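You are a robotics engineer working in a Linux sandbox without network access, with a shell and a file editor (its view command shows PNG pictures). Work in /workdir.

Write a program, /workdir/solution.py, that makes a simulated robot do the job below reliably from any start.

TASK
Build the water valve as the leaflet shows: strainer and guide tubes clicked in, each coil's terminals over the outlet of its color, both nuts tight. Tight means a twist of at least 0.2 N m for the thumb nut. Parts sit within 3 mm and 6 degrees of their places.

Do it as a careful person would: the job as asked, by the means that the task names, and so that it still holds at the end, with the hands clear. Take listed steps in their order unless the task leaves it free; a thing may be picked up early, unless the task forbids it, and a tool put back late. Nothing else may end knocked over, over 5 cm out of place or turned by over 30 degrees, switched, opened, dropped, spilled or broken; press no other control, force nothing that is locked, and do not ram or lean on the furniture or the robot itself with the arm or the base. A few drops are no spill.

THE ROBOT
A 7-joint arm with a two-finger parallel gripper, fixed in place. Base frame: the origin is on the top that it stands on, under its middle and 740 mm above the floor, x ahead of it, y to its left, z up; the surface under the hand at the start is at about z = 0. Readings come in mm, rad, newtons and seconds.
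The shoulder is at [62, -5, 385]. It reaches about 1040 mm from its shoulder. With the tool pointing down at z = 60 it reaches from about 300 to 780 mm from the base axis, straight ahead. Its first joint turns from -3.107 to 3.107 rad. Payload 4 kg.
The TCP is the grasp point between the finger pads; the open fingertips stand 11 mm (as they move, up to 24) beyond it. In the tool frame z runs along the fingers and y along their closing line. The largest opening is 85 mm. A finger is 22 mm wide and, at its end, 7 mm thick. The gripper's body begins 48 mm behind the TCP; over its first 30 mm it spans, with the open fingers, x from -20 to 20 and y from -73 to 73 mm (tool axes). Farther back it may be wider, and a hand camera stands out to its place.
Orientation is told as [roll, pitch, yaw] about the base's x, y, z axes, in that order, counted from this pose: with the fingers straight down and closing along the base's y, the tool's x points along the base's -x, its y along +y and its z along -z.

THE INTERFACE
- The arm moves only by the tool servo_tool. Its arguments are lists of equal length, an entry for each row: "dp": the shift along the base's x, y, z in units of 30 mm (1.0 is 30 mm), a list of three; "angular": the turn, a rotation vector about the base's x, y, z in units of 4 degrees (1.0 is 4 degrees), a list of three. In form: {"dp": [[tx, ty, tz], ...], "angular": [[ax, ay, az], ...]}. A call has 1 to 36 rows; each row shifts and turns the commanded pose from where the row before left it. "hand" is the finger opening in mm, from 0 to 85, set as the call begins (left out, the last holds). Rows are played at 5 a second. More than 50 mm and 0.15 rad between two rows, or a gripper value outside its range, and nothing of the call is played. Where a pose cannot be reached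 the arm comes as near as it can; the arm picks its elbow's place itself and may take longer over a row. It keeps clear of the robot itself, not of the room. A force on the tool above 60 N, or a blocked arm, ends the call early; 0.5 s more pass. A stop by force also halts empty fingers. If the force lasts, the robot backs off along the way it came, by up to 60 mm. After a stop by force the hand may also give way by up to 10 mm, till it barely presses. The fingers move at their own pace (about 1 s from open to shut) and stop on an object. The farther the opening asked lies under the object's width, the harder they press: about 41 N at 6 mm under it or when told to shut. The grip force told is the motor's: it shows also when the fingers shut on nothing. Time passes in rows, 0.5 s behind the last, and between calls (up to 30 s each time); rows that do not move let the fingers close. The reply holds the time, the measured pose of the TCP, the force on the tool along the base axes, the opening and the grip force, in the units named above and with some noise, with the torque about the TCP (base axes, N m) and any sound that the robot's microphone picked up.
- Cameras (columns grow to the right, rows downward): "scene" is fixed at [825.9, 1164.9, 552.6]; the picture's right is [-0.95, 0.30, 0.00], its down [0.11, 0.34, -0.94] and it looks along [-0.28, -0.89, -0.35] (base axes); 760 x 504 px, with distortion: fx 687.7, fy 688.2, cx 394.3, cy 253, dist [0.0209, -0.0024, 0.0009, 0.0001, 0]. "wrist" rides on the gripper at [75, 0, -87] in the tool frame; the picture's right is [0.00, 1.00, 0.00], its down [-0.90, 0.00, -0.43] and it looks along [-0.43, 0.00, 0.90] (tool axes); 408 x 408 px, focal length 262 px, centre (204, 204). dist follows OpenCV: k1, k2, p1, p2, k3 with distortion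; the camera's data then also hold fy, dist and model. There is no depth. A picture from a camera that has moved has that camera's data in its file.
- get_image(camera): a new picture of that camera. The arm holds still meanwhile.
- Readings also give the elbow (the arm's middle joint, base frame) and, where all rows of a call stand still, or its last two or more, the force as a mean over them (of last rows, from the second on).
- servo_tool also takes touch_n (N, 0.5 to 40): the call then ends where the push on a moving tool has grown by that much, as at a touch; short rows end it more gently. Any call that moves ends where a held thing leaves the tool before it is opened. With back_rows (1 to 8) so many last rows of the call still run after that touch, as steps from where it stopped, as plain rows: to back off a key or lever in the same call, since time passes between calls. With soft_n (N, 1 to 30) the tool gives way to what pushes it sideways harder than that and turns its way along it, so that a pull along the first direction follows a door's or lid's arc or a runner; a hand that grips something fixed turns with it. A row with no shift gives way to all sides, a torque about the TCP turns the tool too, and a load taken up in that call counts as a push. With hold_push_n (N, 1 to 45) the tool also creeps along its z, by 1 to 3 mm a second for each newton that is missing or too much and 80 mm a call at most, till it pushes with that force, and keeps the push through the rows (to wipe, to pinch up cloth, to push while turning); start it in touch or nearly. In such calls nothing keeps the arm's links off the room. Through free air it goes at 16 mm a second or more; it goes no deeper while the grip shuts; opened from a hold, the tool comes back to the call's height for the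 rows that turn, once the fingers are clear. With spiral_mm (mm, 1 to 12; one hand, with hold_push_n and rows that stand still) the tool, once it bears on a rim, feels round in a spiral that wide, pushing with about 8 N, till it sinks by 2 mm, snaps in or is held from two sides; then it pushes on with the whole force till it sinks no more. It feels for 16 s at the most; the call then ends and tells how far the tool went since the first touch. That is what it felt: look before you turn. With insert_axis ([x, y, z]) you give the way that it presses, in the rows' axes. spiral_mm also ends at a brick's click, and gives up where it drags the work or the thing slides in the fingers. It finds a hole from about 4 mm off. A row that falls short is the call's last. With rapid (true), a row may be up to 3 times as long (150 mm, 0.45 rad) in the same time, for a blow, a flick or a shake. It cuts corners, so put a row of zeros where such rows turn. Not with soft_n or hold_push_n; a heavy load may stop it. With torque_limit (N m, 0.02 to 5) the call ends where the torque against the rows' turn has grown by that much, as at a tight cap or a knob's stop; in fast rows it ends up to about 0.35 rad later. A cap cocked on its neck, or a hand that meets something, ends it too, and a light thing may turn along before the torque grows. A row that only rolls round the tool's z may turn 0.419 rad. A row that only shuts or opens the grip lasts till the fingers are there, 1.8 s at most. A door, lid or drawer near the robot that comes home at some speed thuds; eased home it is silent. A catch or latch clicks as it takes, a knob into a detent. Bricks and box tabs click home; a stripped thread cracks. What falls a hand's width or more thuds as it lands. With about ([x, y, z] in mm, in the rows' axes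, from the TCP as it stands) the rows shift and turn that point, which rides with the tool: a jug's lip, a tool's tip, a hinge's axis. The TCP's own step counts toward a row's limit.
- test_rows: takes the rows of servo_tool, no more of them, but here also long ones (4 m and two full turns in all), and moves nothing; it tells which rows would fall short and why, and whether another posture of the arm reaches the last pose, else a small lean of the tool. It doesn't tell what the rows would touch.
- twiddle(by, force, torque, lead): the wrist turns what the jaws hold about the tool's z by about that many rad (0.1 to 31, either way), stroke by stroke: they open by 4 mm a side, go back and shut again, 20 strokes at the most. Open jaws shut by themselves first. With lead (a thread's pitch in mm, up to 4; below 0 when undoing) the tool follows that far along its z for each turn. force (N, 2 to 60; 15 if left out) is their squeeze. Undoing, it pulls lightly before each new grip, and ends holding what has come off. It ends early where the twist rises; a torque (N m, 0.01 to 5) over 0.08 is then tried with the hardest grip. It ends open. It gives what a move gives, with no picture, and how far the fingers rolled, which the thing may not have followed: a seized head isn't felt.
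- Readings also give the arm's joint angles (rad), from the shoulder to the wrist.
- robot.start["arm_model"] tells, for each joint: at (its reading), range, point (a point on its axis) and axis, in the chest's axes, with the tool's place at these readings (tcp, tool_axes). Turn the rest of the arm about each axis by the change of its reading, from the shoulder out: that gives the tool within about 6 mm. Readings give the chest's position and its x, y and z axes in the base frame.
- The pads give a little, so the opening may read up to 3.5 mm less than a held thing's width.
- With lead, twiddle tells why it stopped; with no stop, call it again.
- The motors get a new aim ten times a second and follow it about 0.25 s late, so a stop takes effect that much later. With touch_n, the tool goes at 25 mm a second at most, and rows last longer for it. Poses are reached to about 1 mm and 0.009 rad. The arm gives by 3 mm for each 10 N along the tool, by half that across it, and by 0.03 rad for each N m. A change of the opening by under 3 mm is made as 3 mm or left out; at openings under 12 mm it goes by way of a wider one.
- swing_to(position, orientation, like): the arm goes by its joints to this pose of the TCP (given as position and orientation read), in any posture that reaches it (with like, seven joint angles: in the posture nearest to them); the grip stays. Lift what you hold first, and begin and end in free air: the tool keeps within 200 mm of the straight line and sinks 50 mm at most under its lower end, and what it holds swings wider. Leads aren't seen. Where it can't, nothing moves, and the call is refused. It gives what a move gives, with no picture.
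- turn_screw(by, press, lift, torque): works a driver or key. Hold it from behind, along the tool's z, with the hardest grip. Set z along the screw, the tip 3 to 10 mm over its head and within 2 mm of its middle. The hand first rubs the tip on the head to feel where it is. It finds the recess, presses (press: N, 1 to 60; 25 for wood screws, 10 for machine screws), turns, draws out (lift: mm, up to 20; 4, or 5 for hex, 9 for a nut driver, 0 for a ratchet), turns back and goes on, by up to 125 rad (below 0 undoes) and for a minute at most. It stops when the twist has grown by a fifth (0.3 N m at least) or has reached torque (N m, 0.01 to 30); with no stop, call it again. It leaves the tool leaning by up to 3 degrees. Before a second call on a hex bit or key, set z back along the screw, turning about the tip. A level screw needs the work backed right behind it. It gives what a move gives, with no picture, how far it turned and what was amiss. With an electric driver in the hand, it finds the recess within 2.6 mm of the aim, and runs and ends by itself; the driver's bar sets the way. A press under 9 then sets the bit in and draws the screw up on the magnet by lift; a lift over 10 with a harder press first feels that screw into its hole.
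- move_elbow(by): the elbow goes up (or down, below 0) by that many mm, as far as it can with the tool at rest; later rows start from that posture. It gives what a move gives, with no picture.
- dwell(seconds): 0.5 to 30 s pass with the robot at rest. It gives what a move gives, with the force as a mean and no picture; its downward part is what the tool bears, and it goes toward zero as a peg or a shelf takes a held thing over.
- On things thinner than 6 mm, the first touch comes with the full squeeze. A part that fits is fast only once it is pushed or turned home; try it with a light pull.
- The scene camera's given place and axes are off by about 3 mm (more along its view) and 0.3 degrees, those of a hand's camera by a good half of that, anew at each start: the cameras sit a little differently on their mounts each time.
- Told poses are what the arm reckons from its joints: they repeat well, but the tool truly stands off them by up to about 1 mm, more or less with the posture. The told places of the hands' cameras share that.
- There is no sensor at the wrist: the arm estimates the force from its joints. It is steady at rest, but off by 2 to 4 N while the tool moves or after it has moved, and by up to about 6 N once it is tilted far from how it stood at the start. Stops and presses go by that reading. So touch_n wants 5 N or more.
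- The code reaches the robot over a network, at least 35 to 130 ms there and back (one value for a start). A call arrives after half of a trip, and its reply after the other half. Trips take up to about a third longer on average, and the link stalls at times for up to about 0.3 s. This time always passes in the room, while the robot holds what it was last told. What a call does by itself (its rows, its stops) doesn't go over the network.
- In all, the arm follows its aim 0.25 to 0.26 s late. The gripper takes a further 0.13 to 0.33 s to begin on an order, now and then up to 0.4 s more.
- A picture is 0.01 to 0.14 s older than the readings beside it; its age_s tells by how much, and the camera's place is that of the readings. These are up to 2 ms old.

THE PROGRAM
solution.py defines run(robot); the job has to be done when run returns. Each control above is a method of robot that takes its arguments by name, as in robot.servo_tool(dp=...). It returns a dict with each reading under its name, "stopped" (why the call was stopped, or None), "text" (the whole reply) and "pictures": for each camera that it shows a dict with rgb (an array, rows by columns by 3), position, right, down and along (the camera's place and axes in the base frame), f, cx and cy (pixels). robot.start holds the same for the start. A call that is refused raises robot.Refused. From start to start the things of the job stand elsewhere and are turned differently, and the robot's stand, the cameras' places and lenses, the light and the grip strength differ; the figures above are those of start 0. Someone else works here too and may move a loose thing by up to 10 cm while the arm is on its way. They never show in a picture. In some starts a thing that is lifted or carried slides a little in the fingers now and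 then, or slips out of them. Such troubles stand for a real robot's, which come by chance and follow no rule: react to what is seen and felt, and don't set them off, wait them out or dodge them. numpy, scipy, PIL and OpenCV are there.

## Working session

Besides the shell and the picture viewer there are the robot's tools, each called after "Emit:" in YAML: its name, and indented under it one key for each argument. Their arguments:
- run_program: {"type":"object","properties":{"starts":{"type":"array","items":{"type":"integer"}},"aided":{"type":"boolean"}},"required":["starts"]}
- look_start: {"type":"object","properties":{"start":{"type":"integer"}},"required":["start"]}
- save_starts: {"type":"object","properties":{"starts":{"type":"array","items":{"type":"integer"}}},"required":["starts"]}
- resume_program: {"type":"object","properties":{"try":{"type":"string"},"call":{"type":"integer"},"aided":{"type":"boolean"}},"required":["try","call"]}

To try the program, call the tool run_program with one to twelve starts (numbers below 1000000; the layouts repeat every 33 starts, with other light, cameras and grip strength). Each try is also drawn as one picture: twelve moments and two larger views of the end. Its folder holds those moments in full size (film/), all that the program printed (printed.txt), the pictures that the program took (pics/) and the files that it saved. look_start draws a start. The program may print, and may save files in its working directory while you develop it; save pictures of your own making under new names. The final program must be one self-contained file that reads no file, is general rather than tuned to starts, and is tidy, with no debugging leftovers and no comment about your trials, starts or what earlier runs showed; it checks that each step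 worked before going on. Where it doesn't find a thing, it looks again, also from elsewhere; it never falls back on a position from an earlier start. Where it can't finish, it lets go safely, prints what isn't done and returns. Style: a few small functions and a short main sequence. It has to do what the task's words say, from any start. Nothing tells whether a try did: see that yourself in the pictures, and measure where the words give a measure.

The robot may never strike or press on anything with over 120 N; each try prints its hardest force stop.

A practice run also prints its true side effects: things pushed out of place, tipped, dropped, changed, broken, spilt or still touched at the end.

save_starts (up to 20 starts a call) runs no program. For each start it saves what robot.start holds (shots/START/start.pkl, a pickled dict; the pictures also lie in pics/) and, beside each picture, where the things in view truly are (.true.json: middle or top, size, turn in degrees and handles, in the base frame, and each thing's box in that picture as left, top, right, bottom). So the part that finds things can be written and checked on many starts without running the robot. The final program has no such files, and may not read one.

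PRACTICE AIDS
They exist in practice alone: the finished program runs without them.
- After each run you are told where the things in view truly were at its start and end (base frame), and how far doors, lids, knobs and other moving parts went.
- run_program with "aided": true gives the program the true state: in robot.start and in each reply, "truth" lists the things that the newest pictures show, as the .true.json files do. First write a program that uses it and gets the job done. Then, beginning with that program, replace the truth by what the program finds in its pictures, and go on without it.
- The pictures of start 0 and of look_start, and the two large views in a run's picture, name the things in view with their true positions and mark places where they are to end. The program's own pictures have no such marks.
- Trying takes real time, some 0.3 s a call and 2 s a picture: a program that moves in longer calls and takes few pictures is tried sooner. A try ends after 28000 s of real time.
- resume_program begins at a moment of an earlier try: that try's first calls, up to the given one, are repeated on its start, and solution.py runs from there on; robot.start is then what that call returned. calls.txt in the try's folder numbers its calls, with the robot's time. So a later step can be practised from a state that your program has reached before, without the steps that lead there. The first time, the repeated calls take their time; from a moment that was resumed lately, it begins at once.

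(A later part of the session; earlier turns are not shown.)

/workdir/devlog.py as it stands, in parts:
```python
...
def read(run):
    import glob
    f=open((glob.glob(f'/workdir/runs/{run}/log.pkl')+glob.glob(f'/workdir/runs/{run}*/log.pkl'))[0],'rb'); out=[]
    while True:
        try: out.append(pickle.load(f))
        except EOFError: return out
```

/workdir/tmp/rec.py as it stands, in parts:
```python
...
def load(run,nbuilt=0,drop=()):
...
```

```bash
cd /workdir && cat src/30_arm.py; cat src/80_main.py; cat tmp/r13.py
```

```text
# ---------------------------------------------------------------- the arm

class Trouble(Exception):
    """Something did not work, and may be tried again."""


class Hopeless(Exception):
    """The job can't be finished."""


def line(start, goal, step=40.0):
    """Poses along a straight line, one row apart."""
    way, rotation = goal[:3, 3] - start[:3, 3], rotation_between(start, goal)
    count = int(max(norm(way) / step, norm(rotation) / 0.13)) + 1
    return [shift(*start[:3, 3] + way * t) @ turn(rotation * t) @ shift(*-start[:3, 3]) @ start
            for t in np.arange(1, count + 1) / count]


def raised(pose, height):
    return shift(z=height) @ pose


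def lean_of(tool):
    return np.arccos(np.clip(-tool[2, 2], -1, 1))


class Joints:
    """Foretells what the arm's joints do."""

    def __init__(self, start):
        model, chest = start["arm_model"], np.array(start["chest position"])
        self.points, self.axes = model["point"] + chest, unit(np.array(model["axis"]))
        self.zero, self.limits = np.array(model["at"]), np.array(model["range"])
        self.tool = shift(*model["tcp"] + chest) @ turn(Rotation.from_matrix(model["tool_axes"]).inv().as_rotvec())
        self.shoulder = np.append(self.points[0, :2], self.points[1, 2])
        self.wrist = apply(inv(self.tool), self.points[5])
        self.barred = []

    def forward(self, angles):
        """The tool's pose, and a point and the axis of each joint."""
        pose, points, axes = np.eye(4), [], []
        for point, axis, angle in zip(self.points, self.axes, angles - self.zero):
            points.append(pose[:3, :3] @ point + pose[:3, 3])
            axes.append(pose[:3, :3] @ axis)
            hinge = turn(axis * angle)
            hinge[:3, 3] = point - hinge[:3, :3] @ point
            pose = pose @ hinge
        return pose @ self.tool, np.array(points), np.array(axes)

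    def stretch(self, pose):
        return norm(apply(pose, self.wrist) - self.shoulder)

    def within_reach(self, pose):
        return 249 < self.stretch(pose) < 726

    def column(self, pose, height):
        """Poses one row apart from this one up to a height, drawn aside where the arm's reach calls for it."""
        poses = []
        for lift in np.linspace(0, height - pose[2, 3], int((height - pose[2, 3]) / 25) + 2)[1:]:
            x, y, z = apply(pose, self.wrist) + Z * lift - self.shoulder
            radius = np.sqrt(np.clip(x * x + y * y, 249 ** 2 - z * z, 726 ** 2 - z * z))
            poses.append(shift(*np.array([x, y]) * (radius / np.hypot(x, y) - 1), lift) @ pose)
        return poses

    def rough(self, pose):
        """A first guess of the joint angles for a pose."""
        bearing = heading(apply(pose, self.wrist) - self.shoulder)
        upright = turn(unit(np.cross(Z, pose[:3, 2])) * lean_of(pose)) @ pose
        return np.array([bearing, 0.7, 0, 1.7, 0, 0.7, wrap(heading(upright[:3, 0]) - bearing)])

    def correct(self, angles, goal, ease=np.ones(7), wish=np.zeros(7)):
        """A step of the joints toward the goal, as like `wish` as may be, and how far off the goal was."""
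        pose, points, axes = self.forward(angles)
        slopes = np.hstack([np.cross(axes, pose[:3, 3] - points) / 300, axes])
        error = np.append((goal[:3, 3] - pose[:3, 3]) / 300, rotation_between(pose, goal))
        eased = slopes * ease[:, None]
        return wish + eased @ np.linalg.solve(slopes.T @ eased + 1e-4 * np.eye(6), error - wish @ slopes), norm(error)

    def posture(self, goal, things):
        """Joint angles for a pose, with the elbow up and swung aside no more than the things call for; or None."""
        angles, twists = self.rough(goal), np.array([0, 0, 1, 0, 1, 0, 0])
        for swivel in np.outer([0, -0.4, -0.8, -1.2, -1.8], np.eye(7)[2]):
            for _ in range(25):
                step, error = self.correct(angles, goal, 9 - 8 * twists, 0.4 * (swivel - angles) * twists)
                angles = wrap(angles + step / max(1, 2 * abs(step).max()))
                if abs(step).max() < 0.003:
                    break
            if error > 0.01 or not self.allows(angles, 0.12):
                break
            if self.link_room(angles, things) > 10:
                return angles
        return None

    def allows(self, angles, margin=0.02):
        margins = np.where(np.arange(7) == 3, 0.005, margin)
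        return ((angles > self.limits[:, 0] + margins) & (angles < self.limits[:, 1] - margins)).all()

    def follow(self, angles, path):
        """The angles after the tool has gone along the path; None if it can't."""
        for goal in path if angles is not None else ():
            for _ in range(3):
                step, error = self.correct(angles, goal)
                angles = angles + step
            if error > 0.01 or not self.allows(angles):
                return None
        return angles

    def link_room(self, angles, things):
        """How far the upper arm and the forearm keep from the things, as far as it matters."""
        shoulder, elbow, wrist = self.forward(angles)[1][[1, 3, 5]]
        return clearance(np.vstack([np.linspace(shoulder, elbow, 12), np.linspace(elbow, wrist, 9)]), things, 80) - 65

    def swings(self, first, last, skin, things, room):
        """The postures at which to halt on the joints' straight way, so that no swing bulges; None if it isn't clear."""
        count = 12 * int(max(abs(last - first) / (0.7, 0.7, 0.7, 0.7, 1.5, 1, 3)) + 1)
        postures, places, least = np.linspace(first, last, count + 1), [], min(0, self.link_room(first, things) - 2)
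        for angles in postures:
            pose = self.forward(angles)[0]
            places.append(pose[:3, 3])
            if clearance(apply(pose, skin), things, table=True) < room or self.link_room(angles, things) < least:
                return None
        for stride in (count, count // 2, count // 3, count // 4):
            legs = [np.array(places[start:start + stride + 1]) for start in range(0, count, stride)]
            if all(norm(np.cross(leg - leg[0], unit(leg[-1] - leg[0])), axis=1).max() < 150
                   and leg[:, 2].min() > leg[[0, -1], 2].min() - 35 for leg in legs):
                return postures[stride::stride]
        return None

    def is_barred(self, goal):
        """Whether the arm has already failed to get to such a pose."""
        return any(norm(goal[:3, 3] - pose[:3, 3]) < 15 and norm(rotation_between(goal, pose)) < 0.15 for pose in self.barred)

    def way_up(self, start, height, skin, things):
        """Rows up to a height, and from there a step aside if something tall stands too near."""
        rise = self.column(start, height) if height > start[2, 3] else []
        up = rise[-1] if rise else start
        if height > 140 and clearance(apply(up, skin), things) < 14:
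            steps = filter(self.within_reach, (shift(*offset) @ up for offset in square(20, 20)))
            rise.append(max(steps, key=lambda pose: clearance(apply(pose, skin), things), default=up))
        return rise

    def plan(self, start, angles, goal, skin, things):
        """A clear way for a hand with this skin: rows up, swings across and rows down. None if there is none."""
        tightest = min(clearance(apply(start, skin), things) - 1, 0)
        for height in () if self.is_barred(goal) else (0, 110, 150, 200, 260, 340):
            rise = self.way_up(start, height, skin, things)
            over, *sink = *self.column(goal, max(height, goal[2, 3] + 10))[::-1], goal
            up = rise[-1] if rise else start
            room = min(clearance(apply(pose, skin), things, 26, table=True) for pose in (up, over)) - 2
            first, last = (self.follow(angles, rise), self.posture(over, things)) if room > 10 else (None, None)
            end = self.follow(last, sink)
            if (first is not None and end is not None and self.link_room(end, things) > 0
                    and all(clearance(apply(pose, skin), things) > tightest for pose in rise)
                    and all(clearance(apply(pose, skin), things) > 0 for pose in sink)):
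                halts = self.swings(first, last, skin, things, room)
                if halts is not None:
                    return Way(rise, [(self.forward(halt)[0], halt) for halt in halts[:-1]] + [(over, last)], sink, end)
        return None

    def glide(self, start, angles, goal, skin, things):
        """A way of gentle rows alone that is no higher than the things under it call for. None if there is none."""
        last = None if self.is_barred(goal) else self.posture(goal, things)
        if last is None:
            return None
        count = int(max(norm(goal[:3, 3] - start[:3, 3]) / 22, abs(last - angles).max() / 0.1)) + 1
        track = [start, *(self.forward(between)[0] for between in np.linspace(angles, last, count + 1)[1:-1]), goal]
        needs = []
        for pose in track:
            points = apply(pose, skin)
            least = max(CARRY_HEIGHT - points[:, 2].min(), 0 if pose is start or pose is goal else -np.inf)
            lifts = (lift for lift in least + np.arange(0, 170, 8) if clearance(points + Z * lift, things, 13) > 12)
            needs.append(pose[2, 3] + next(lifts, np.inf))
            if needs[-1] == np.inf:
                return None
        rows_apart = np.maximum(abs(np.subtract.outer(range(count + 1), range(count + 1))) - 1, 0)
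        heights = (np.array(needs) - 15 * rows_apart).max(1)
        stations = [start, *(raised(pose, height - pose[2, 3]) for pose, height in zip(track, heights)), goal]
        path = [pose for one, other in itertools.pairwise(stations) for pose in line(one, other, 28)]
        end = self.follow(angles, path)
        if end is None or abs(end - last).max() > 0.7 or self.link_room(end, things) < 0:
            return None
        return Way([], [], path, end)


# Rows up, swings to poses with their postures, the remaining rows, and the joint angles at the end.
Way = collections.namedtuple("Way", "rise swings rows angles")
CARRY_HEIGHT = 38  # above all loose parts


class Arm:
    """The robot with its latest readings. `load` is the kind of part that it holds, and the grip."""

    def __init__(self, robot):
        self.robot, self.reading, self.joints = robot, robot.start, Joints(robot.start)
        self.eye = apply(inv(self.pose), robot.start["pictures"]["wrist"]["position"])
        self.offset, self.wood = np.eye(4), None
        self.heard, self.load, self.dropped = "", None, None

    @property
    def pose(self):
        rotation = Rotation.from_euler("xyz", self.reading["orientation"]).as_rotvec()
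        return shift(*self.reading["position"]) @ turn(rotation) @ DOWN

    @property
    def width(self):
        return self.reading["width"]

    @property
    def angles(self):
        return np.array(self.reading["joint angles"])

    @property
    def holds(self):
        return self.reading["finger_force"] > 1.5

    @property
    def held(self):
        kind, grip = self.load
        return Thing(kind, self.pose @ inv(grip.tool))

    def call(self, control, **arguments):
        try:
            self.reading = getattr(self.robot, control)(**arguments)
        except self.robot.Refused as refusal:
            raise Trouble(f"{control} was refused: {refusal}") from refusal
        self.heard += self.reading["text"]
        if self.load and ("left the tool" in self.reading["text"] or not self.holds):
            self.dropped, self.load = self.held, None
            raise Trouble(f"the {self.dropped.kind} slipped out of the fingers")
        return self.reading["stopped"]

    def play(self, path, start=None, **options):
        """Moves through the poses, one to a row, as from `start` or else from where it is. Gives why it was stopped."""
        steps = list(zip([self.pose if start is None else start, *path], path))
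        return self.call("servo_tool", dp=[((b[:3, 3] - a[:3, 3]) / 30).tolist() for a, b in steps],
                         angular=[(rotation_between(a, b) / rad(4)).tolist() for a, b in steps], **options)

    def move(self, goal, **options):
        return self.play(line(self.pose, goal), **options)

    def set_fingers(self, width):
        self.move(self.pose, hand=float(width))

    def press(self, force, **options):
        """Pushes straight down with this force, and takes the push off again."""
        self.play([self.pose] * 6, hold_push_n=force, insert_axis=[0, 0, -1], **options)
        for _ in range(3):
            if self.reading["ft_force"][2] > 6:
                self.move(raised(self.pose, 0.25 * self.reading["ft_force"][2]))

    def expect(self, pose, stopped):
        if stopped or norm(self.pose[:3, 3] - pose[:3, 3]) > 6 or norm(rotation_between(self.pose, pose)) > 0.06:
            raise Trouble(f"the hand did not get where it was sent ({stopped or 'it fell short'})")

    def plan(self, goal, skin, things):
        return self.joints.plan(self.pose, self.angles, goal, skin, things)

    def swing(self, pose, angles, splits=2):
        """Goes by the joints to a pose with this posture, in shorter legs where a long one is refused."""
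        orientation = Rotation.from_matrix((pose @ DOWN)[:3, :3]).as_euler("xyz").tolist()
        try:
            self.expect(pose, self.call("swing_to", position=pose[:3, 3].tolist(), orientation=orientation, like=angles.tolist()))
        except Trouble as trouble:
            if not splits or not isinstance(trouble.__cause__, self.robot.Refused):
                raise
            halfway = (self.angles + angles) / 2
            self.swing(self.joints.forward(halfway)[0], halfway, splits - 1)
            self.swing(pose, angles, splits - 1)

    def travel(self, way, hand=None):
        """Goes the planned way. The fingers narrow to `hand` as it begins, or widen to it as it ends."""
        if way is None:
            raise Trouble("there is no clear way for the hand")
        opening = {"hand": float(hand)} if hand else {}
        narrows = hand and hand < self.width - 3
        if way.rise or narrows:
            rows = way.rise or [self.pose]
            self.expect(rows[-1], self.play(rows, **opening if narrows else {}))
        try:
            for pose, angles in way.swings:
                self.swing(pose, angles)
            for first in range(0, len(way.rows), 36):
                rows = way.rows[first:first + 36]
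                self.expect(rows[-1], self.play(rows, **opening))
        except Trouble:
            self.joints.barred += [] if self.dropped else way.rows[-1:]
            raise

    def rise(self, height):
        if height > self.pose[2, 3]:
            self.play(self.joints.column(self.pose, height))

    def view(self, picture=None):
        view = View(picture or self.robot.get_image(camera="wrist")["pictures"]["wrist"])
        view.pose = view.pose @ self.offset
        view.cover(view.free, fingers(round(self.width)).pieces, self.pose)
        if self.wood is not None:
            view.tell_paints(self.wood)
        return view


def withdraw(arm, bench):
    """Leaves the hand empty and well above the table."""
    with contextlib.suppress(Trouble):
        free_hand(arm, bench)
    with contextlib.suppress(Trouble):
        arm.load = None
        arm.set_fingers(min(arm.width + 12, 85))
        arm.rise(230)


def run(robot):
    arm, bench = Arm(robot), None
    try:
        bench = set_up(arm)
        survey(arm, bench, lambda gain: all_found(bench, gain))
        build(arm, bench)
    except Exception as reason:
        print(f"stopping: {reason}")
    withdraw(arm, bench)
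    left = open_steps(bench) if bench else STEPS
    print("not done: " + ", ".join(step.kind for step in left) if left else "the valve is built")
from rec import *
r,b=load('034_start1056',15); arm=r.arm
b.guesses=[t for t in b.guesses if t.kind in('holder',) or t.kind=='nut' and t.middle[0]<250]; b.choose()
v=r.view(398,37); J=arm.joints; things=b.things; skin=hand_skin(36); pose=arm.pose
for q7 in (-2.6,-2.8,-2.95):
  q=np.array([0.68,0.87,0.92,2.1,-1.09,0.76,q7]); p=J.forward(q)[0]; up=raised(p,50); q=J.follow(q,line(p,up))
  print(q7,np.degrees(rotation_between(up,pose)).round(),q is not None and q.round(2))
  if q is None: continue
  nut=b.built[STEPS[14]]; arc=best_arc(arm,b,nut); goal=raised(arc[len(arc)//2],3)@shift(z=-BACK)
  print(J.plan(up,q,goal,skin,things) is not None)
  for height in (0,200,340):
    rise=J.way_up(up,height,skin,things); over,*sink=*J.column(goal,max(height,goal[2,3]+10))[::-1],goal
    top=rise[-1] if rise else up; room=min(clearance(apply(p,skin),things,26,table=True) for p in (top,over))-2
    first,last=J.follow(q,rise),J.posture(over,things)
    if first is None: print(height,'no rise'); continue
    P=[J.forward(a)[0] for a in np.linspace(first,last,13)]; pl=np.array([p[:3,3] for p in P])
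    print(height,round(room,1),J.swings(first,last,skin,things,room) is not None,round(min(clearance(apply(p,skin),things,table=True) for p in P)),(pl-pl[0])[[3,6,9,12]].round().tolist())
```

```bash
cd /workdir && cat src/15_models.py; cat src/50_grips.py; cat final.sh
```

```text
# ---------------------------------------------------------------- the things

# The valve's frame lies on the table under the middle seat: x runs along the seats, y towards the inlet.
SEATS = {"blue": -46.0, "green": 0.0, "brown": 46.0}
STUDS = (-84.0, 84.0)
INLET = (0.0, 52.0)


def valve_shape():
    pieces = [Box((-99.5, 99.5), (-49.5, 69.5), (0, 3)), Box((-67.7, 67.7), (-19.7, 19.7), (3, 28)),
              Ring(14, 3, 34, "brass", 9.5, shift(*INLET), "Tt"),
              Ring(7.5, -40, -19, None, 0, shift(0, 0, 15) @ turn(X * rad(90)), "")]
    for colour, x in SEATS.items():
        outlet = shift(x, 0, 15) @ turn(X * rad(90))
        pieces += [Ring(17.6, 28, 35, None, 12.4, shift(x)), Ring(4.4, 28, 30, None, 0, shift(x), "T"),
                   Ring(7, 19, 35, None, 0, outlet, ""), Ring(8.1, 35, 41, colour, 0, outlet)]
    for x in STUDS:
        pieces += [Ring(5.5, 3, 76, None, 0, shift(x), "T"), Ring(2.9, 76, 96, None, 0, shift(x), ""),
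                   Box(sorted(np.sign(x) * np.array([99.5, 122])), (-11.7, 11.7), (0, 3))]
    return Shape(*pieces)


def coil_shape(colour):
    """The terminals point along -y."""
    return Shape(Ring(14.6, 0, 14.7, colour, 7.7, rims="Bb"), Ring(15, 14.7, 23.3, None, 7.7, rims="B"),
                 Ring(14.9, 23.3, 27.5, colour, 7.7), Box((-9, 9), (-22.2, -11), (1.5, 11.7), colour),
                 Box((-7.8, -1.2), (-30.3, -22.2), (6, 7)), Box((1.2, 7.8), (-30.3, -22.2), (6, 7)))


# A part's frame lies under its axis, with z up as it sits in the valve.
SHAPES = {
    "strainer": Shape(Ring(8.5, 0, 14, None, rims="B"), Ring(12.8, 14, 17, "red"), Ring(8.2, 17, 28, "red", 4.7)),
    "diaphragm": Shape(Ring(12, 0, 2, "black"), Ring(7.8, 2, 15, "white", 5.5)),
    "plunger": Shape(Ring(4.75, 0, 2.3, "black", rims="B"), Ring(4.75, 2.3, 32), Ring(3.3, 32, 34, "white", rims="T")),
    "tube": Shape(Ring(11.7, 0, 3.8, "white", 8.5, rims="Bb"), Ring(17, 3.8, 7.5, "white", 8.5, rims="TB"),
                  Ring(11.5, 7.5, 16, "white", rims="T"), Ring(7.2, 16, 49.5)),
    **{colour + " coil": coil_shape(colour) for colour in SEATS},
    "yoke": Shape(Box((-98, 98), (-14.7, 14.7), (0, 2.5), "white",
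                      holes=[(x, 0, 8.4) for x in SEATS.values()] + [(x, 0, 3.8) for x in STUDS]),
                  Box((-40, 40), (-14.7, -13), (2.5, 14)), Box((-40, 40), (13, 14.7), (2.5, 14))),
    "nut": Shape(Ring(6, 0, 6.2, "brass", 3.3, rims="Bb"), Ring(12.1, 6.2, 17.2, "brass", 3.3)),
    "valve": valve_shape(),
    "holder": Shape(Box((-90, 90), (-22.5, 22.5), (0, 4.5), "white"), Ring(13, 4.5, 16, None, 9.5, shift(67.5)),
                    *[Ring(9, 4.5, 16, None, 5.5, shift(x)) for x in (-67.5, -22.5, 22.5)]),
    "leaflet": Shape(Box((-210, 210), (0, 300), (-3, 0), "white", turn(X * rad(62))), grain=20),
    "prop": Shape(Box((-205, 205), (30, 195), (0, 50)), Box((-205, 205), (75, 165), (50, 135)), grain=50),
    "wall": Shape(Box((-1500, 1500), (195, 700), (0, 1000)), grain=250),
    "stand": Shape(Box((-88, 124), (-134, 219), (68, 106)), Ring(108, 0, 68), grain=50),
    "mast": Shape(Ring(58, 100, 1500, pose=shift(-53, 167)), grain=100),
}

DOWN = np.diag([-1.0, 1, -1, 1])
HAND = Shape(Ring(39, -190, -97), Ring(50, -350, -190),
             Box((-58, -35), (-16, 16), (-118, -79)), Box((35, 78), (-48, 48), (-166, -134)),
             Box((60, 95), (-16, 16), (-119, -81)), Box((35, 60), (-6, 6), (-128, -104)), grain=12)


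def fingertip(width):
    """How far beyond the TCP the fingers end at this opening."""
    return np.sqrt(57 ** 2 - (width / 2 - 6) ** 2) - 32.8


@functools.cache
def fingers(width):
    """The pads, the links behind them and the palm, in the tool's frame."""
    tip, pad = fingertip(width), width / 2
    spans = [(11, pad, pad + 6.5, tip - 37.5, tip), (11, pad + 6.5, pad + 14, tip - 40, tip - 6),
             (14, pad + 1, pad + 19, tip - 58, tip - 35), (14, pad + 1, pad + 33, tip - 62, tip - 43),
             (20, pad * 0.6, pad + 16, tip - 75, tip - 53), (14, 30, 62 + pad / 4, -96, tip - 60)]
    return Shape(*[Box((-x, x), sorted((side * inner, side * outer)), (back, front))
                   for x, inner, outer, back, front in spans for side in (-1, 1)],
                 Box((-20, 20), (-42, 42), (-100, -47)), grain=6)


def hand_skin(width):
    return np.vstack([fingers(round(width)).skin, HAND.skin])


# `least` is the match in a picture that speaks for a part. `tilts` are those of its axis at which it can rest, in degrees:
# upright, on its side, and others. Only the first `usual` ones are looked for as long as no such part has fallen.
Part = collections.namedtuple("Part", "count paint least tilts usual")
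PARTS = {**{colour + " coil": Part(1, colour, 0.36, (0, 90, 115, 180), 1) for colour in SEATS},
         "strainer": Part(1, "red", 0.36, (0, 110, 73, 180), 2), "nut": Part(2, "brass", 0.36, (0, 90, 45, 180), 1),
         "tube": Part(3, "white", 0.33, (0, 103, 36, 180), 2), "yoke": Part(1, "white", 0.4, (0,), 1),
         "holder": Part(1, "white", 0.45, (0,), 1), "diaphragm": Part(3, "white", 0.5, (0, 30, 108, 180), 1),
         "plunger": Part(3, None, 0.38, (0, 90), 2)}
CLEAR = 0.45  # a match that leaves no doubt

# Where the pads may take a part: its width there, the stretch of its axis that is so wide, and the height that the
# pads must stay above. A part goes into the valve by its first hold.
Hold = collections.namedtuple("Hold", "width low high above", defaults=[-99])
HOLDS = {**{colour + " coil": [Hold(30, 0, 27.5, 15), Hold(30, 0, 27.5)] for colour in SEATS},
         "strainer": [Hold(16.4, 17, 28, 18.5), Hold(25.6, 14, 17)],
         "diaphragm": [Hold(15.6, 2, 15, 8), Hold(15.6, 2, 15, 3.5), Hold(24, 0, 2)],
         "plunger": [Hold(9.5, 0, 32, 20), Hold(9.5, 0, 32, 26.5), Hold(9.5, 0, 32)],
         "tube": [Hold(14.4, 16, 49.5, 18), Hold(34, 3.8, 7.5)],
         "yoke": [Hold(29.4, 0, 14, 3), Hold(29.4, 0, 14)], "nut": [Hold(24.2, 6.2, 17.2, 4), Hold(24.2, 6.2, 17.2)]}

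# The leaflet's steps: each part, its place in the valve's frame, and how far above that it is still clear.
Step = collections.namedtuple("Step", "kind place entry")
STEPS = [Step("strainer", (*INLET, 20.5), 13.5), *[Step("diaphragm", (x, 0, 30.3), 4.7) for x in SEATS.values()],
         *[Step("plunger", (x, 0, 37), 8.5) for x in SEATS.values()],
         *[Step("tube", (x, 0, 32.4), 39) for x in SEATS.values()],
         *[Step(colour + " coil", (x, 0, 48.3), 34) for colour, x in SEATS.items()],
         Step("yoke", (0, 0, 77), 19), *[Step("nut", (x, 0, 79.5), 16.5) for x in STUDS]]

# A light push leaves these parts so far above their places; they are then pressed or screwed home.
PROUD = {"strainer": 5, "tube": 3, "nut": 6}
TIGHT = 0.35  # N m


# ---------------------------------------------------------------- planning a move

# In the part's frame, `take` is the tool's pose as the fingers close and `tool` its pose once they hold.
# `rest` is the part's pose over the origin when it is let go.
Grip = collections.namedtuple("Grip", "take tool rest width opening")
Move = collections.namedtuple("Move", "grip way places")
Drag = collections.namedtuple("Drag", "tool pull way")
BACK = 50  # the hand looks at a part from this far before it takes it
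HOVER = 14  # and at the part when it is this far from touching down


def bearings(part, tilt, fitting):
    """Ways to turn the tool to a part that is to be let go with this tilt, each with a cost.

    The tool spins about the part's axis and leans about the closing line. The yoke may also roll into the grip.
    """
    spins = (0, 180) if part.kind == "yoke" or fitting and "coil" in part.kind else range(0, 360, 15)
    leans = range(-30, 31, 5) if fitting else range(-175, 181, 5)
    rolls = (0, -5, 5, -12, 12, -20, 20) if part.kind == "yoke" else (0,)
    for spin, lean, roll in itertools.product(rad(spins), rad(leans), rad(rolls)):
        spun = shift(z=9) @ turn(X * roll) @ shift(z=-9) @ turn(Z * spin)
        taking = part.pose @ spun @ turn(Y * lean) @ DOWN
        if lean_of(taking) < rad(66) and abs(taking[2, 1]) < 0.55:
            rest = resting(part.kind, tilt) @ turn(Z * np.copysign(np.pi / 2, lean)) if tilt else np.eye(4)
            both = np.array([lean_of(taking), lean_of(rest @ turn(Y * lean) @ DOWN)])
            if both[1] < rad(71):
                cost = 1.5 * both.sum() + 2 * both @ both + 6 * abs(taking[2, 1]) + 6 * abs(roll)
                yield (spun, spin, lean, rest), taking, cost


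@functools.cache
def pinch(hold, lean, floors, aside):
    """The leaning tool's pose that has most of the hold between the pads, and the length that it holds.

    The hand stays above the `floors`, each given as the bottom row of a pose of the part over it.
    """
    turned, tip = turn(Y * lean) @ DOWN, fingertip(hold.width)
    skin, pad = apply(turned, hand_skin(hold.width + 10)), apply(turned, fingers(round(hold.width)).pieces[0].hull)
    x, depth, z = (grid.ravel() for grid in np.meshgrid(np.arange(-8, 9, 2), np.arange(0, 10, 1.0),
                                                        np.arange(hold.low - 8, hold.high + 1)))
    origins = Z * z[:, None] - apply(turned, np.stack([x, 0 * x, tip - depth], 1))
    gap = np.min([origins @ up + height + (skin @ up).min() for *up, height in floors], axis=0)
    free = (origins[:, 2] + pad[:, 2].min() > hold.above - 0.01) & (gap > 0.5)
    axis = (Z * spread(hold.low, hold.high, 1)[:, None] - origins[:, None]) @ turned[:3, :3]
    inside = np.minimum(11 - abs(axis[..., 0]), np.minimum(tip - axis[..., 2] + 2, axis[..., 2] - tip + 37))
    held = ramp(inside, 1.5, 4).mean(1) * (hold.high - hold.low) * free
    best = np.argmax(np.minimum(held, 16) - 0.6 * abs(x - aside) - 2 * ramp(gap, 3, 0) - 100 * ~free)
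    return shift(*origins[best]) @ turned, held[best]


def hand_room(tool, width, opening, things):
    """How far the hand keeps from the things, open and shut, as far as it matters."""
    return clearance(apply(tool, np.vstack([hand_skin(opening), fingers(round(width)).skin[:300]])), things, 9)


def room_cost(tool, width, opening, things):
    """The price of little room for the hand; infinite where there is none."""
    room = hand_room(tool, width, opening, things)
    return 4 * ((9 - room) / 6) ** 2 if room > 1.5 else np.inf


def cheapest(options, price):
    """Options in the order of their whole cost. Each comes with a first cost, and `price` adds the rest lazily."""
    queue = [(cost, False, number, option) for number, (option, cost) in enumerate(options)]
    heapq.heapify(queue)
    while queue and queue[0][0] < np.inf:
        cost, priced, number, option = heapq.heappop(queue)
        if priced:
            yield option
        else:
            option, extra = price(option)
            heapq.heappush(queue, (cost + extra, True, number, option))


def way_cost(arm, start, goal):
    """The price of the way from start to goal, and of an awkward posture there."""
    before, after, stretch = arm.joints.rough(start), arm.joints.rough(goal), arm.joints.stretch(goal)
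    return (0.25 * abs(after - before).max() + norm(goal[:3, 2:] - start[:3, 2:], axis=0) @ (0.25, 0.001)
            + 0.1 * abs(after[6]) + ramp(stretch, 330, 250) * lean_of(goal))


def grips(arm, bench, part, tilt, fitting):
    """Grips that have room where the part is, the best first."""
    others, on_floor = bench.besides(part), raised(part.pose, -max(part.skin[:, 2].min(), 0))

    def price(option):
        hold, (spun, spin, lean, rest) = option
        floors = tuple(tuple(pose[2].round(2)) for pose in (on_floor @ spun, rest))
        wanted, priced = min(9, 0.8 * (hold.high - max(hold.low, hold.above))), [(None, np.inf)]
        for aside, extra in itertools.product((0, -6, 6), (18, 8)):
            tool, held = pinch(hold, lean, floors, aside)
            taking = part.pose @ spun @ tool
            if held < 0.5 * wanted or not all(arm.joints.within_reach(taking @ shift(z=-z)) for z in (0, BACK)):
                break
            grip = Grip(spun @ tool, turn(Z * spin) @ tool, rest @ turn(-Z * spin * bool(tilt)), hold.width, hold.width + extra)
            if (part.shape.gap(apply(grip.take, fingers(round(hold.width) + 3).skin)) < 0.2
                    or any(apply(grip.rest, points)[:, 2].min() < -0.6 for _, points in part.shape.paints)):
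                break
            room = room_cost(taking, hold.width, hold.width + extra, others)
            priced.append((grip, room + (extra < 18) + abs(aside) / 5 + 4 * max(0, 1 - held / wanted)))
            if room < 1:
                break
        return min(priced, key=lambda entry: entry[1])

    holds = list(enumerate(HOLDS[part.kind][:1 if fitting else None]))
    return cheapest([((hold, bearing), cost + 2 * rank + way_cost(arm, arm.pose, taking))
                     for bearing, taking, cost in bearings(part, tilt, fitting) for rank, hold in holds], price)


def roomy(arm, start, grip, places, things):
    """Of the places (each with a cost) where a part may be let go, those that leave the hand room, the best first."""
    def price(place):
        tool = place @ grip.rest @ grip.tool
        if not all(arm.joints.within_reach(raised(tool, up)) for up in (0, 60)):
            return None, np.inf
        cost = room_cost(tool, grip.width, grip.width + 9, things)
        return place, cost if cost == np.inf else cost + room_cost(tool @ shift(z=-BACK), grip.width, grip.width + 9, things)

    return cheapest([(place, cost + way_cost(arm, start, place @ grip.rest @ grip.tool)) for place, cost in places], price)


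def clear_spots(bench, part):
    """A few clear spots of the table, handy to the part, the valve and the arm, each with a cost."""
    points = apply(bench.valve.pose, square(390, 30)) * (1, 1, 0)
    points = points[bench.within(points, 0.65) & (abs(norm(points, axis=1) - 530) < 170)]
    room = np.array([clearance(point + np.outer([12, 40], Z), bench.besides(part), 90) for point in points])
    costs = (norm(points - part.middle, axis=1) + norm(points - bench.valve.middle, axis=1)
             + abs(norm(points, axis=1) - 540)) / 800 + (90 - room) / 20
    chosen = []
    for index in np.argsort(costs):
        if room[index] > 35 and len(chosen) < 8 and all(norm(points[index] - spot) > 70 for spot, _ in chosen):
            chosen.append((points[index], costs[index]))
    return chosen


def layovers(arm, bench, part, tilt):
    """Places to set a part down with this tilt. One that is left lying must be easy to stand up from there."""
    for spot, cost in clear_spots(bench, part):
        for yaw in range(0, 360, 30):
            place = shift(*spot) @ turn(Z * rad(yaw))
            next_tool = place @ shift(0, -12, 22) @ turn(X * rad(52)) @ turn(Z * rad(-90)) @ DOWN
            if tilt < 60 or (norm(spot - part.middle) > 50 and place[:3, 1] @ unit(spot) > 0.3
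                             and arm.joints.within_reach(next_tool @ shift(z=-BACK))
                             and clearance(apply(next_tool @ shift(z=-12), hand_skin(35)), bench.besides(part)) > 12):
                yield place, cost


def carried(grip, kind):
    """The skin of the hand with the part in it."""
    return np.vstack([hand_skin(grip.width), apply(inv(grip.tool), SHAPES[kind].skin[::4])])


def plan_carry(arm, start, angles, kind, grip, places, height, things):
    """The first of the places that the held part can be brought down on from this height, and the way there."""
    for place in places:
        goal = place @ grip.rest @ grip.tool
        ways = (plan(start, angles, raised(goal, height), carried(grip, kind), things)
                for plan in (arm.joints.glide, arm.joints.plan))
        way = next(filter(None, ways), None)
        leave = [goal, *line(goal, goal @ shift(z=-BACK), 20), *arm.joints.column(goal @ shift(z=-BACK), 220)]
        if (way and arm.joints.follow(way.angles, leave) is not None
                and all(clearance(apply(pose, hand_skin(grip.width + 9)), things) > 1 for pose in leave)):
            return place, way
    return None


def plan_move(arm, bench, part, places, height, tilt=0, fitting=False):
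    """A way to take the part and to bring it down on one of the places from this height; None if there is none."""
    others = bench.besides(part)
    pairs = ((grip, list(itertools.islice(roomy(arm, part.pose @ grip.take, grip, places, others), 6)))
             for grip in itertools.islice(grips(arm, bench, part, tilt, fitting), 200))
    for grip, options in itertools.islice((pair for pair in pairs if pair[1]), 25):
        tool = part.pose @ grip.take
        look = arm.plan(tool @ shift(z=-BACK), hand_skin(grip.opening), bench.things)
        angles = arm.joints.follow(look.angles, line(tool @ shift(z=-BACK), tool)) if look else None
        if angles is not None and plan_carry(arm, tool, angles, part.kind, grip, options, height, others):
            return Move(grip, look, places)
    return None


def plan_fitting(arm, bench, part, step):
    """A move that takes the part straight into the valve, or None."""
    turns = (0,) if "coil" in part.kind else (0, 180) if part.kind == "yoke" else range(0, 360, 15)
    places = [(bench.valve.pose @ shift(*step.place) @ turn(Z * yaw), 0) for yaw in rad(turns)]
    return plan_move(arm, bench, part, places, step.entry + HOVER, fitting=True) if part.tilt < 0.2 else None


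def plan_layover(arm, bench, part):
    """A move that sets the part down on a clear spot, as nearly upright as it can, or None."""
    moves = (plan_move(arm, bench, part, list(layovers(arm, bench, part, tilt)), HOVER, tilt)
             for tilt in PARTS[part.kind].tilts if rad(tilt) < min(part.tilt + 0.3, 2.1))
    return next(filter(None, moves), None)


def pulls(bench, part):
    """Shifts that slide a part into the open or toward the arm's easy reach, each with a cost."""
    others, skin = bench.besides(part), part.skin[::3] + Z * 1.5
    tightest = min(clearance(skin, others), 0) - 1
    for angle in rad(range(0, 360, 15)):
        way = np.array([np.cos(angle), np.sin(angle), 0])
        for length in range(5, 61, 5):
            if clearance(skin + way * length, others) < tightest:
                break
            if length % 20 == 0:
                end = (part.middle + way * length) * (1, 1, 0)
                room = clearance(end[None] + Z * 35, others, 32) / 5 + clearance(end[None] + Z * 70, others, 70) / 15
                yield way * length, max(abs(norm(end) - 530) - 200, 0) / 15 - room - length / 80


def plan_drag(arm, bench, part):
    """Where to set the shut fingertips on a part that no grip gets at, and how to pull it from there; or None."""
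    others, top = bench.besides(part), part.skin[part.skin[:, 2] > part.skin[:, 2].max() - 1].mean(0)

    def price(option):
        tool, pull = option
        poses = [shift(*pull * t - Z * 2) @ tool for t in np.linspace(0, 1, 7)]
        poses += [pose @ shift(z=-back) for pose in (poses[0], poses[-1]) for back in (15, 30, BACK)]
        cost = 0
        for pose in poses:
            cost = max(cost, room_cost(pose, 0, 0, others) if arm.joints.within_reach(pose) else np.inf)
            if cost == np.inf or apply(pose, hand_skin(0))[:, 2].min() < 1:
                return None, np.inf
        return option, cost

    tips = [(0, 0), (0, -7), (0, 7), (10, 8), (-10, -8), (20, -9), (-20, 9), (40, -10), (-40, 10)]
    tools = [shift(*top) @ turn(Z * rad(spin)) @ turn(Y * rad(lean)) @ DOWN @ shift(-x, 0, -fingertip(0))
             for spin in range(0, 360, 30) for lean, x in tips]
    costs = [3 * lean_of(tool) + norm(np.cross(top - tool[:3, 3], tool[:3, 2])) / 7 + way_cost(arm, arm.pose, tool)
             for tool in tools]
    options = [((tool, pull), cost + extra) for pull, extra in pulls(bench, part) for tool, cost in zip(tools, costs)]
    for tool, pull in itertools.islice(cheapest(options, price), 20):
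        way = arm.plan(tool @ shift(z=-BACK), hand_skin(30), bench.things)
        if way:
            return Drag(tool, pull, way)
    return None
#!/bin/bash
cd /workdir; ./build.sh; grep -v '^ *DEV(' valve.py > solution.py; python -c "import ast;ast.parse(open('solution.py').read())"; python tmp/undef.py solution.py | grep -v "unused local"; grep -n "DEV\|open(\|import " solution.py; wc solution.py; awk 'length>130' solution.py | wc -l
```

```bash
cd /workdir && ls runs | tail -12; ls runs | grep 017; for d in $(ls -d runs/* | tail -4); do echo == $d; cut -c1-220 $d/printed.txt | head -30; done
```

```text
034_start1051
034_start1052
034_start1053
034_start1054
034_start1055
034_start1056
034_start1057
034_start1058
034_start1059
036_start1056
037_start1056
038_start1056
017_start0
017_start12
017_start15
017_start19
017_start2
017_start24
017_start26
017_start3
017_start30
017_start5
017_start7
017_start9
029_start1017
== runs/034_start1059
the valve is built
== runs/036_start1056
None None stopped in row 1: the force on the tool changed by as much as was asked; the commanded pose now lies on the row's line, as far along as the tool got [445.7  27.5 113.4] [ 0.04  0.68 -0.04  2.06  0.07  0.41 -0.1
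16.406 6 None [445.5  26.9 111.4] [ 0.68  0.87  0.92  2.1  -1.09  0.76 -2.87] 36.9 [-0.21, 0.0, 0.0] [-0.4, 0.6, -0.6] 0.1
12.566 5 None [445.5  27.1 111. ] [ 0.68  0.87  0.92  2.09 -1.08  0.75 -2.9 ] 38.0 [0.03, -0.21, 0.05] [-2.0, -1.6, -0.8] 0.1
9.721 6 None [445.7  27.2 110.2] [ 0.63  0.83  0.82  2.09 -1.01  0.67 -2.47] 37.2 [-0.15, -0.02, 0.11] [-1.3, 0.5, 0.3] 0.1
0.017 2 the twist at the wrist rose to the torque asked for [445.7  27.3 110. ] [ 0.13  0.68  0.08  2.08 -0.11  0.38 -0.3 ] 37.2 [0.2, -0.14, 0.06] [-1.0, -2.3, 0.0] 0.1
007, 0.012, 2.81]
ft_force: [-1.0, -2.3, 0.0]
mean force: [-0.94, -2.34, -0.03]
moment: [0.2, -0.14, 0.06]
width: 37.2
finger_force: 0.1
joint angles: [0.134, 0.684, 0.08, 2.075, -0.11, 0.379, -0.302]
elbow: [325.0, 30.1, 711.0]
chest position: [0.1, 0.0, 384.8]
chest axes: [[1.0, 0.0, 0.0], [0.0, 1.0, 0.0], [0.0, 0.0, 1.0]]
fingers rolled: 0.017
strokes: 2
stopped: the twist at the wrist rose to the torque asked for
== runs/037_start1056
20 16.406 6 None [445.1  27.1 111.4] [-1.1 -2.9] False
20 12.566 5 None [445.2  27.2 110.3] [-1.1 -2.9] False
20 9.721 6 None [445.4  27.4 110.4] [-1.  -2.5] False
40 0.035 2 the twist at the wrist rose to the torque asked for [446.   27.2 110. ] [-0.1 -0.3] False
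20 6.859 5 the twist at the wrist rose to the torque asked for [445.3  27.  111.4] [-0.4 -0.8] False
40 4.049 6 the twist at the wrist rose to the torque asked for [444.4  27.  111.5] [0.3 0.4] False
20 1.676 3 the twist at the wrist rose to the torque asked for [445.4  28.4 111.8] [-0.4 -0.8] False
40 3.997 7 the twist at the wrist rose to the torque asked for [445.5  27.9 112.1] [0.3 0.4] False
20 1.414 3 the twist at the wrist rose to the torque asked for [445.3  28.7 112.3] [-0.5 -0.9] False
40 0.384 2 the twist at the wrist rose to the torque asked for [445.7  29.1 112.2] [-0.7 -1.2] False
== runs/038_start1056
16.406 6 None [(125.0, 91.0)]
12.566 5 None [(127.0, 89.0)]
9.721 6 None [(-18.0, 88.0)]
4.224 6 the twist at the wrist rose to the torque asked for [(-21.0, 88.0)]
free 2 0.14 85.9
free -2 0.16 84.0
free -2 0.11 82.2
free 2 0.15 84.0
grip 29.3 0.26 84.2 [(-21.0, 88.0)]
0 0.37 83.7 [(-21.0, 88.0)]
1 0.36 82.6 [(-22.0, 88.0)]
2 0.36 81.5 [(-22.0, 88.0)]
3 0.47 80.7 [(-23.0, 88.0)]
4 0.38 79.6 [(-23.0, 88.0)]
5 0.53 78.7 [(-23.0, 88.0)]
6 0.4 77.4 [(-24.0, 88.0)]
7 0.42 76.4 [(-24.0, 88.0)]
8 0.29 73.4 [(-24.0, 88.0)]
9 0.3 70.5 [(-24.0, 88.0)]
10 0.35 67.4 [(-25.0, 88.0)]
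11 0.16 64.6 [(-25.0, 88.0)]
12 0.2 61.3 [(-25.0, 88.0)]
13 0.13 58.4 [(-25.0, 88.0)]
14 0.07 55.3 [(-25.0, 88.0)]
15 -0.02 52.1 [(-25.0, 88.0)]
open 0.04 [(-25.0, 88.0)]
```

```bash
cd /workdir && ls runs/017_start5; grep -n -i "twid\|torque\|twist" runs/017_start5/dev.txt | cut -c1-250 | head -30; cat runs/017_start5/printed.txt | cut -c1-250 | tail -20
```

```text
calls.txt
ck_0032.pkl
ck_0048.pkl
dev.txt
film
film.png
log.pkl
pics
printed.txt
solution.py
19:[61 219s]     twiddle {'by': 31, 'force': 20, 'torque': 0.35, 'lead': 1} -> fingers rolled: 16.057 / strokes: 6
20:[62 280s]     twiddle {'by': 31, 'force': 20, 'torque': 0.35, 'lead': 1} -> fingers rolled: 12.566 / strokes: 5
21:[63 334s]     twiddle {'by': 31, 'force': 20, 'torque': 0.35, 'lead': 1} -> fingers rolled: 8.762 / strokes: 5 / stopped: the twist at the wrist rose to the torque asked for
23:[67 350s]     twiddle {'by': 3, 'force': 20, 'torque': 0.35, 'lead': 1} -> fingers rolled: 0.367 / strokes: 2 / stopped: the twist at the wrist rose to the torque asked for
24:[68 379s]     twiddle {'by': 3, 'force': 20, 'torque': 0.5, 'lead': 1} -> fingers rolled: 3.002 / strokes: 4
25:[69 406s]     twiddle {'by': 3, 'force': 20, 'torque': 0.7, 'lead': 1} -> fingers rolled: 3.002 / strokes: 3
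26:[70 433s]     twiddle {'by': 3, 'force': 20, 'torque': 1, 'lead': 1} -> fingers rolled: 3.002 / strokes: 3
27:[71 470s]     twiddle {'by': 3, 'force': 20, 'torque': 1.5, 'lead': 1} -> fingers rolled: 3.002 / strokes: 5
```

```bash
cd /workdir && cat devlog.py | head -50; cat > tmp/ff.py <<'E'
import glob,pickle,sys,os
import devlog
for d in sorted(glob.glob('runs/02[23]_*')+glob.glob('runs/01[78]_*')):
    try:
        f=open(d+'/log.pkl','rb'); L=[]
        while True:
            try: L.append(pickle.load(f))
            except EOFError: break
    except Exception as e:
        print(d,'x',e); continue
    if len(L)==1 and isinstance(L[0],list): L=L[0]
    ff=[];tw=[]
    for i,e in enumerate(L):
        r=[x for x in (e if isinstance(e,(tuple,list)) else e.values()) if isinstance(x,dict) and 'finger_force' in x]
        if r: ff.append(r[0]['finger_force'])
        if 'twiddle' in str(e[0] if isinstance(e,(tuple,list)) else e.get('name','')): tw.append(i)
    import numpy as np
    print(d,len(L),np.round(np.percentile(ff,[90,100]),1) if ff else None,tw)
    del L
E
timeout 550 python tmp/ff.py
```

```text
"""dev wrapper: logs all calls and replies to log.pkl in the run folder"""
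import pickle, time
class Logged:
    def __init__(s,robot,limit=1500):
        s._r=robot; s.start=robot.start; s.Refused=robot.Refused; s._f=open('log.pkl','wb'); s.n=0; s._limit=limit; s._t0=time.time()
        s._put('start',{},robot.start)
    def _put(s,name,kw,r):
        r=dict(r); r['pictures']={c:{k:v for k,v in p.items()} for c,p in r.get('pictures',{}).items()}
        pickle.dump((s.n,name,kw,r,time.time()-s._t0),s._f); s._f.flush()
    def refused(s,name): pass
    def note(s,tag,**data):
        pickle.dump((s.n,'note',dict(tag=tag,**data),{},time.time()-s._t0),s._f); s._f.flush()
    def __getattr__(s,name):
        def call(**kw):
            if s.n>=s._limit: raise SystemExit('dev call limit')
            try: r=getattr(s._r,name)(**kw)
            except s.Refused:
                s.note('refused',name=name,kw=kw); s.refused(name); raise
            s.n+=1; s._put(name,kw,r); return r
        return call
def read(run):
    import glob
    f=open((glob.glob(f'/workdir/runs/{run}/log.pkl')+glob.glob(f'/workdir/runs/{run}*/log.pkl'))[0],'rb'); out=[]
    while True:
        try: out.append(pickle.load(f))
        except EOFError: return out
runs/017_start0 172 [25.5 36.9] []
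runs/017_start12 111 [39.8 40.5] []
runs/017_start15 1135 [24.4 27.5] []
runs/017_start19 667 [47.4 48.3] []
runs/017_start2 19 [0.1 0.1] []
runs/017_start24 384 [41.6 42.4] []
runs/017_start26 99 [25.  25.8] []
runs/017_start3 474 [35.1 41.2] []
runs/017_start30 892 [ 0.2 31.1] []
runs/017_start5 80 [23.5 24. ] []
runs/017_start7 579 [27.9 29.9] []
runs/017_start9 222 [35.  40.9] []
runs/018_start34 535 [18.  19.1] []
runs/018_start35 449 [32.1 40.6] []
runs/018_start40 542 [51.1 60.3] []
runs/018_start42 264 [ 4.2 32.8] []
runs/018_start45 2 [0.1 0.1] []
runs/018_start48 445 [34.3 35.7] []
runs/018_start54 441 [27.8 32.7] []
runs/018_start57 361 [24.4 30.3] []
runs/018_start59 526 [28.  33.1] []
runs/018_start61 18 [0.1 0.2] []
runs/018_start62 526 [31.9 35.7] []
runs/018_start63 628 [38.4 45.3] []
runs/022_start67 10 [0.1 0.1] []
runs/022_start68 10 [0.1 0.2] []
runs/022_start72 4 [0.1 0.1] []
runs/022_start75 490 [24.2 28.9] []
runs/022_start78 359 [35.6 41.6] []
runs/022_start85 537 [22.8 30.2] []
runs/022_start87 470 [36.5 43.3] []
runs/022_start90 423 [26.6 31.6] []
runs/022_start93 529 [36.8 38.6] []
runs/022_start94 630 [40.8 42.3] []
runs/022_start95 10 [0.1 0.1] []
runs/022_start98 175 [39.2 42.1] []
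runs/023_start66 411 [25.2 29.5] []
runs/023_start69 334 [32.9 38.2] []
runs/023_start70 588 [27.7 40.2] []
runs/023_start72 356 [39.4 39.9] []
runs/023_start74 469 [31.  32.7] []
runs/023_start77 423 [31.2 37.4] []
runs/023_start78 651 [31.2 38. ] []
runs/023_start79 442 [25.4 30.9] []
runs/023_start83 549 [24.5 28.8] []
runs/023_start86 447 [28.4 31.7] []
runs/023_start88 451 [42.  43.3] []
runs/023_start98 519 [39.7 52.3] []
```

```bash
cd /workdir && for r in 018_start40 018_start34 023_start66; do echo $r; grep -n twiddle runs/$r/calls.txt | cut -c1-200;  grep twiddle runs/$r/dev.txt | cut -c1-200; done; cat runs/038_start1056/solution.py | tail -45; python - <<'E'
import devlog
for run in ('018_start40','018_start34'):
    L=devlog.read(run)
    for i,(n,name,kw,r,t) in enumerate(L):
        if name=='twiddle':
            p=[x for x in L[:i] if x[3].get('finger_force') is not None][-1][3]
            print(run,n,p['finger_force'],p['width'],r.get('fingers rolled'),r['stopped'],r['position'],r['moment'])
E
```

```text
018_start40
437:437 853.3 s twiddle
438:438 914.0 s twiddle
439:439 968.1 s twiddle
454:454 1057.8 s twiddle
455:455 1117.7 s twiddle
456:456 1172.6 s twiddle
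[437 853s]     twiddle {'by': 31, 'force': 20, 'torque': 0.35, 'lead': 1} -> fingers rolled: 17.628 / strokes: 6
[438 914s]     twiddle {'by': 31, 'force': 20, 'torque': 0.35, 'lead': 1} -> fingers rolled: 12.566 / strokes: 5
[439 968s]     twiddle {'by': 31, 'force': 20, 'torque': 0.35, 'lead': 1} -> fingers rolled: 7.994 / strokes: 5 / stopped: the twist at the wrist rose to the torque asked for
[454 1058s]     twiddle {'by': 31, 'force': 20, 'torque': 0.35, 'lead': 1} -> fingers rolled: 16.406 / strokes: 6
[455 1118s]     twiddle {'by': 31, 'force': 20, 'torque': 0.35, 'lead': 1} -> fingers rolled: 12.566 / strokes: 5
[456 1173s]     twiddle {'by': 31, 'force': 20, 'torque': 0.35, 'lead': 1} -> fingers rolled: 9.233 / strokes: 5 / stopped: the twist at the wrist rose to the torque asked for
018_start34
429:429 788.5 s twiddle
430:430 848.6 s twiddle
431:431 912.0 s twiddle
432:432 933.4 s twiddle
446:446 1015.3 s twiddle
447:447 1074.9 s twiddle
448:448 1143.3 s twiddle
[429 788s]     twiddle {'by': 31, 'force': 20, 'torque': 0.35, 'lead': 1} -> fingers rolled: 16.581 / strokes: 6
[430 849s]     twiddle {'by': 31, 'force': 20, 'torque': 0.35, 'lead': 1} -> fingers rolled: 12.566 / strokes: 5
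[431 912s]     twiddle {'by': 31, 'force': 20, 'torque': 0.35, 'lead': 1} -> fingers rolled: 9.739 / strokes: 6
[432 933s]     twiddle {'by': 31, 'force': 20, 'torque': 0.35, 'lead': 1} -> fingers rolled: 0.035 / strokes: 2 / stopped: the twist at the wrist rose to the torque asked for
[446 1015s]     twiddle {'by': 31, 'force': 20, 'torque': 0.35, 'lead': 1} -> fingers rolled: 16.581 / strokes: 6
[447 1075s]     twiddle {'by': 31, 'force': 20, 'torque': 0.35, 'lead': 1} -> fingers rolled: 12.566 / strokes: 5
[448 1143s]     twiddle {'by': 31, 'force': 20, 'torque': 0.35, 'lead': 1} -> fingers rolled: 11.03 / strokes: 6 / stopped: the twist at the wrist rose to the torque asked for
023_start66
335:335 663.8 s twiddle
336:336 723.8 s twiddle
337:337 788.1 s twiddle
351:351 873.8 s twiddle
352:352 946.2 s twiddle
353:353 987.0 s twiddle
[335 664s]     twiddle {'by': 31, 'force': 20, 'torque': 0.35, 'lead': 1} -> fingers rolled: 16.406 / strokes: 6
[336 724s]     twiddle {'by': 31, 'force': 20, 'torque': 0.35, 'lead': 1} -> fingers rolled: 12.566 / strokes: 5
[337 788s]     twiddle {'by': 31, 'force': 20, 'torque': 0.35, 'lead': 1} -> fingers rolled: 8.762 / strokes: 6 / stopped: the twist at the wrist rose to the torque asked for
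[351 874s]     twiddle {'by': 31, 'force': 20, 'torque': 0.35, 'lead': 1} -> fingers rolled: 16.406 / strokes: 6
[352 946s]     twiddle {'by': 31, 'force': 20, 'torque': 0.35, 'lead': 1} -> fingers rolled: 15.708 / strokes: 6
[353 987s]     twiddle {'by': 31, 'force': 20, 'torque': 0.35, 'lead': 1} -> fingers rolled: 6.091 / strokes: 4 / stopped: the twist at the wrist rose to the torque asked for
import numpy as np
def run(robot):
    def yaw():
        r = robot.get_image(camera="wrist")
        return [(t["yaw"], t["centre"][2]) for t in r.get("truth", []) if "nut" in t["name"] and t["centre"][2] > 50]
    def step(deg, **kw):
        r = robot.servo_tool(dp=[[0, 0, 0]] * 4, angular=[[0, 0, deg / 4]] + [[0, 0, 0]] * 3, **kw)
        return r
    for i in range(5):
        r = robot.twiddle(by=31, force=20, torque=0.35, lead=1)
        print(r.get("fingers rolled"), r.get("strokes"), r["stopped"], yaw())
        if r["stopped"]:
            break
    for deg in (2, -2, -2, 2):
        r = step(deg); print("free", deg, r["moment"][2], round(np.degrees(r["orientation"][2]), 1))
    step(0, hand=0); r = step(0); print("grip", r["finger_force"], r["moment"][2], round(np.degrees(r["orientation"][2]), 1), yaw())
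    for k in range(16):
        r = step(-1.0 if k < 8 else -3); print(k, r["moment"][2], round(np.degrees(r["orientation"][2]), 1), yaw())
    r = step(0, hand=37); r = step(0); print("open", r["moment"][2], yaw())
018_start40 437 51.2 24.7 17.628 None [408.9, -6.8, 110.9] [-0.06, -0.28, 0.01]
018_start40 438 0.1 37.2 12.566 None [409.2, -7.3, 109.8] [0.02, 0.05, -0.05]
018_start40 439 0.1 36.9 7.994 the twist at the wrist rose to the torque asked for [409.1, -8.2, 108.6] [-0.18, -0.03, -0.04]
018_start40 454 35.9 23.6 16.406 None [289.8, -126.0, 111.8] [-0.09, -0.43, 0.06]
018_start40 455 0.1 35.7 12.566 None [290.4, -126.6, 110.6] [-0.14, -0.21, 0.07]
018_start40 456 0.1 35.7 9.233 the twist at the wrist rose to the torque asked for [290.3, -126.6, 109.5] [0.07, 0.12, -0.08]
018_start34 429 0.1 36.4 16.581 None [338.7, -78.4, 108.1] [-0.14, 0.0, -0.09]
018_start34 430 0.0 36.9 12.566 None [338.5, -78.2, 106.8] [-0.1, 0.01, 0.02]
018_start34 431 0.0 35.6 9.739 None [338.8, -79.0, 105.2] [-0.18, -0.14, -0.07]
018_start34 432 0.0 36.0 0.035 the twist at the wrist rose to the torque asked for [338.5, -78.7, 104.9] [0.03, -0.14, -0.11]
018_start34 446 16.5 24.8 16.581 None [219.6, -197.2, 110.0] [-0.1, 0.12, 0.04]
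018_start34 447 0.1 37.2 12.566 None [219.5, -197.3, 108.0] [0.13, -0.06, 0.0]
018_start34 448 0.1 36.9 11.03 the twist at the wrist rose to the torque asked for [219.9, -196.9, 105.5] [0.04, 0.02, 0.05]
```

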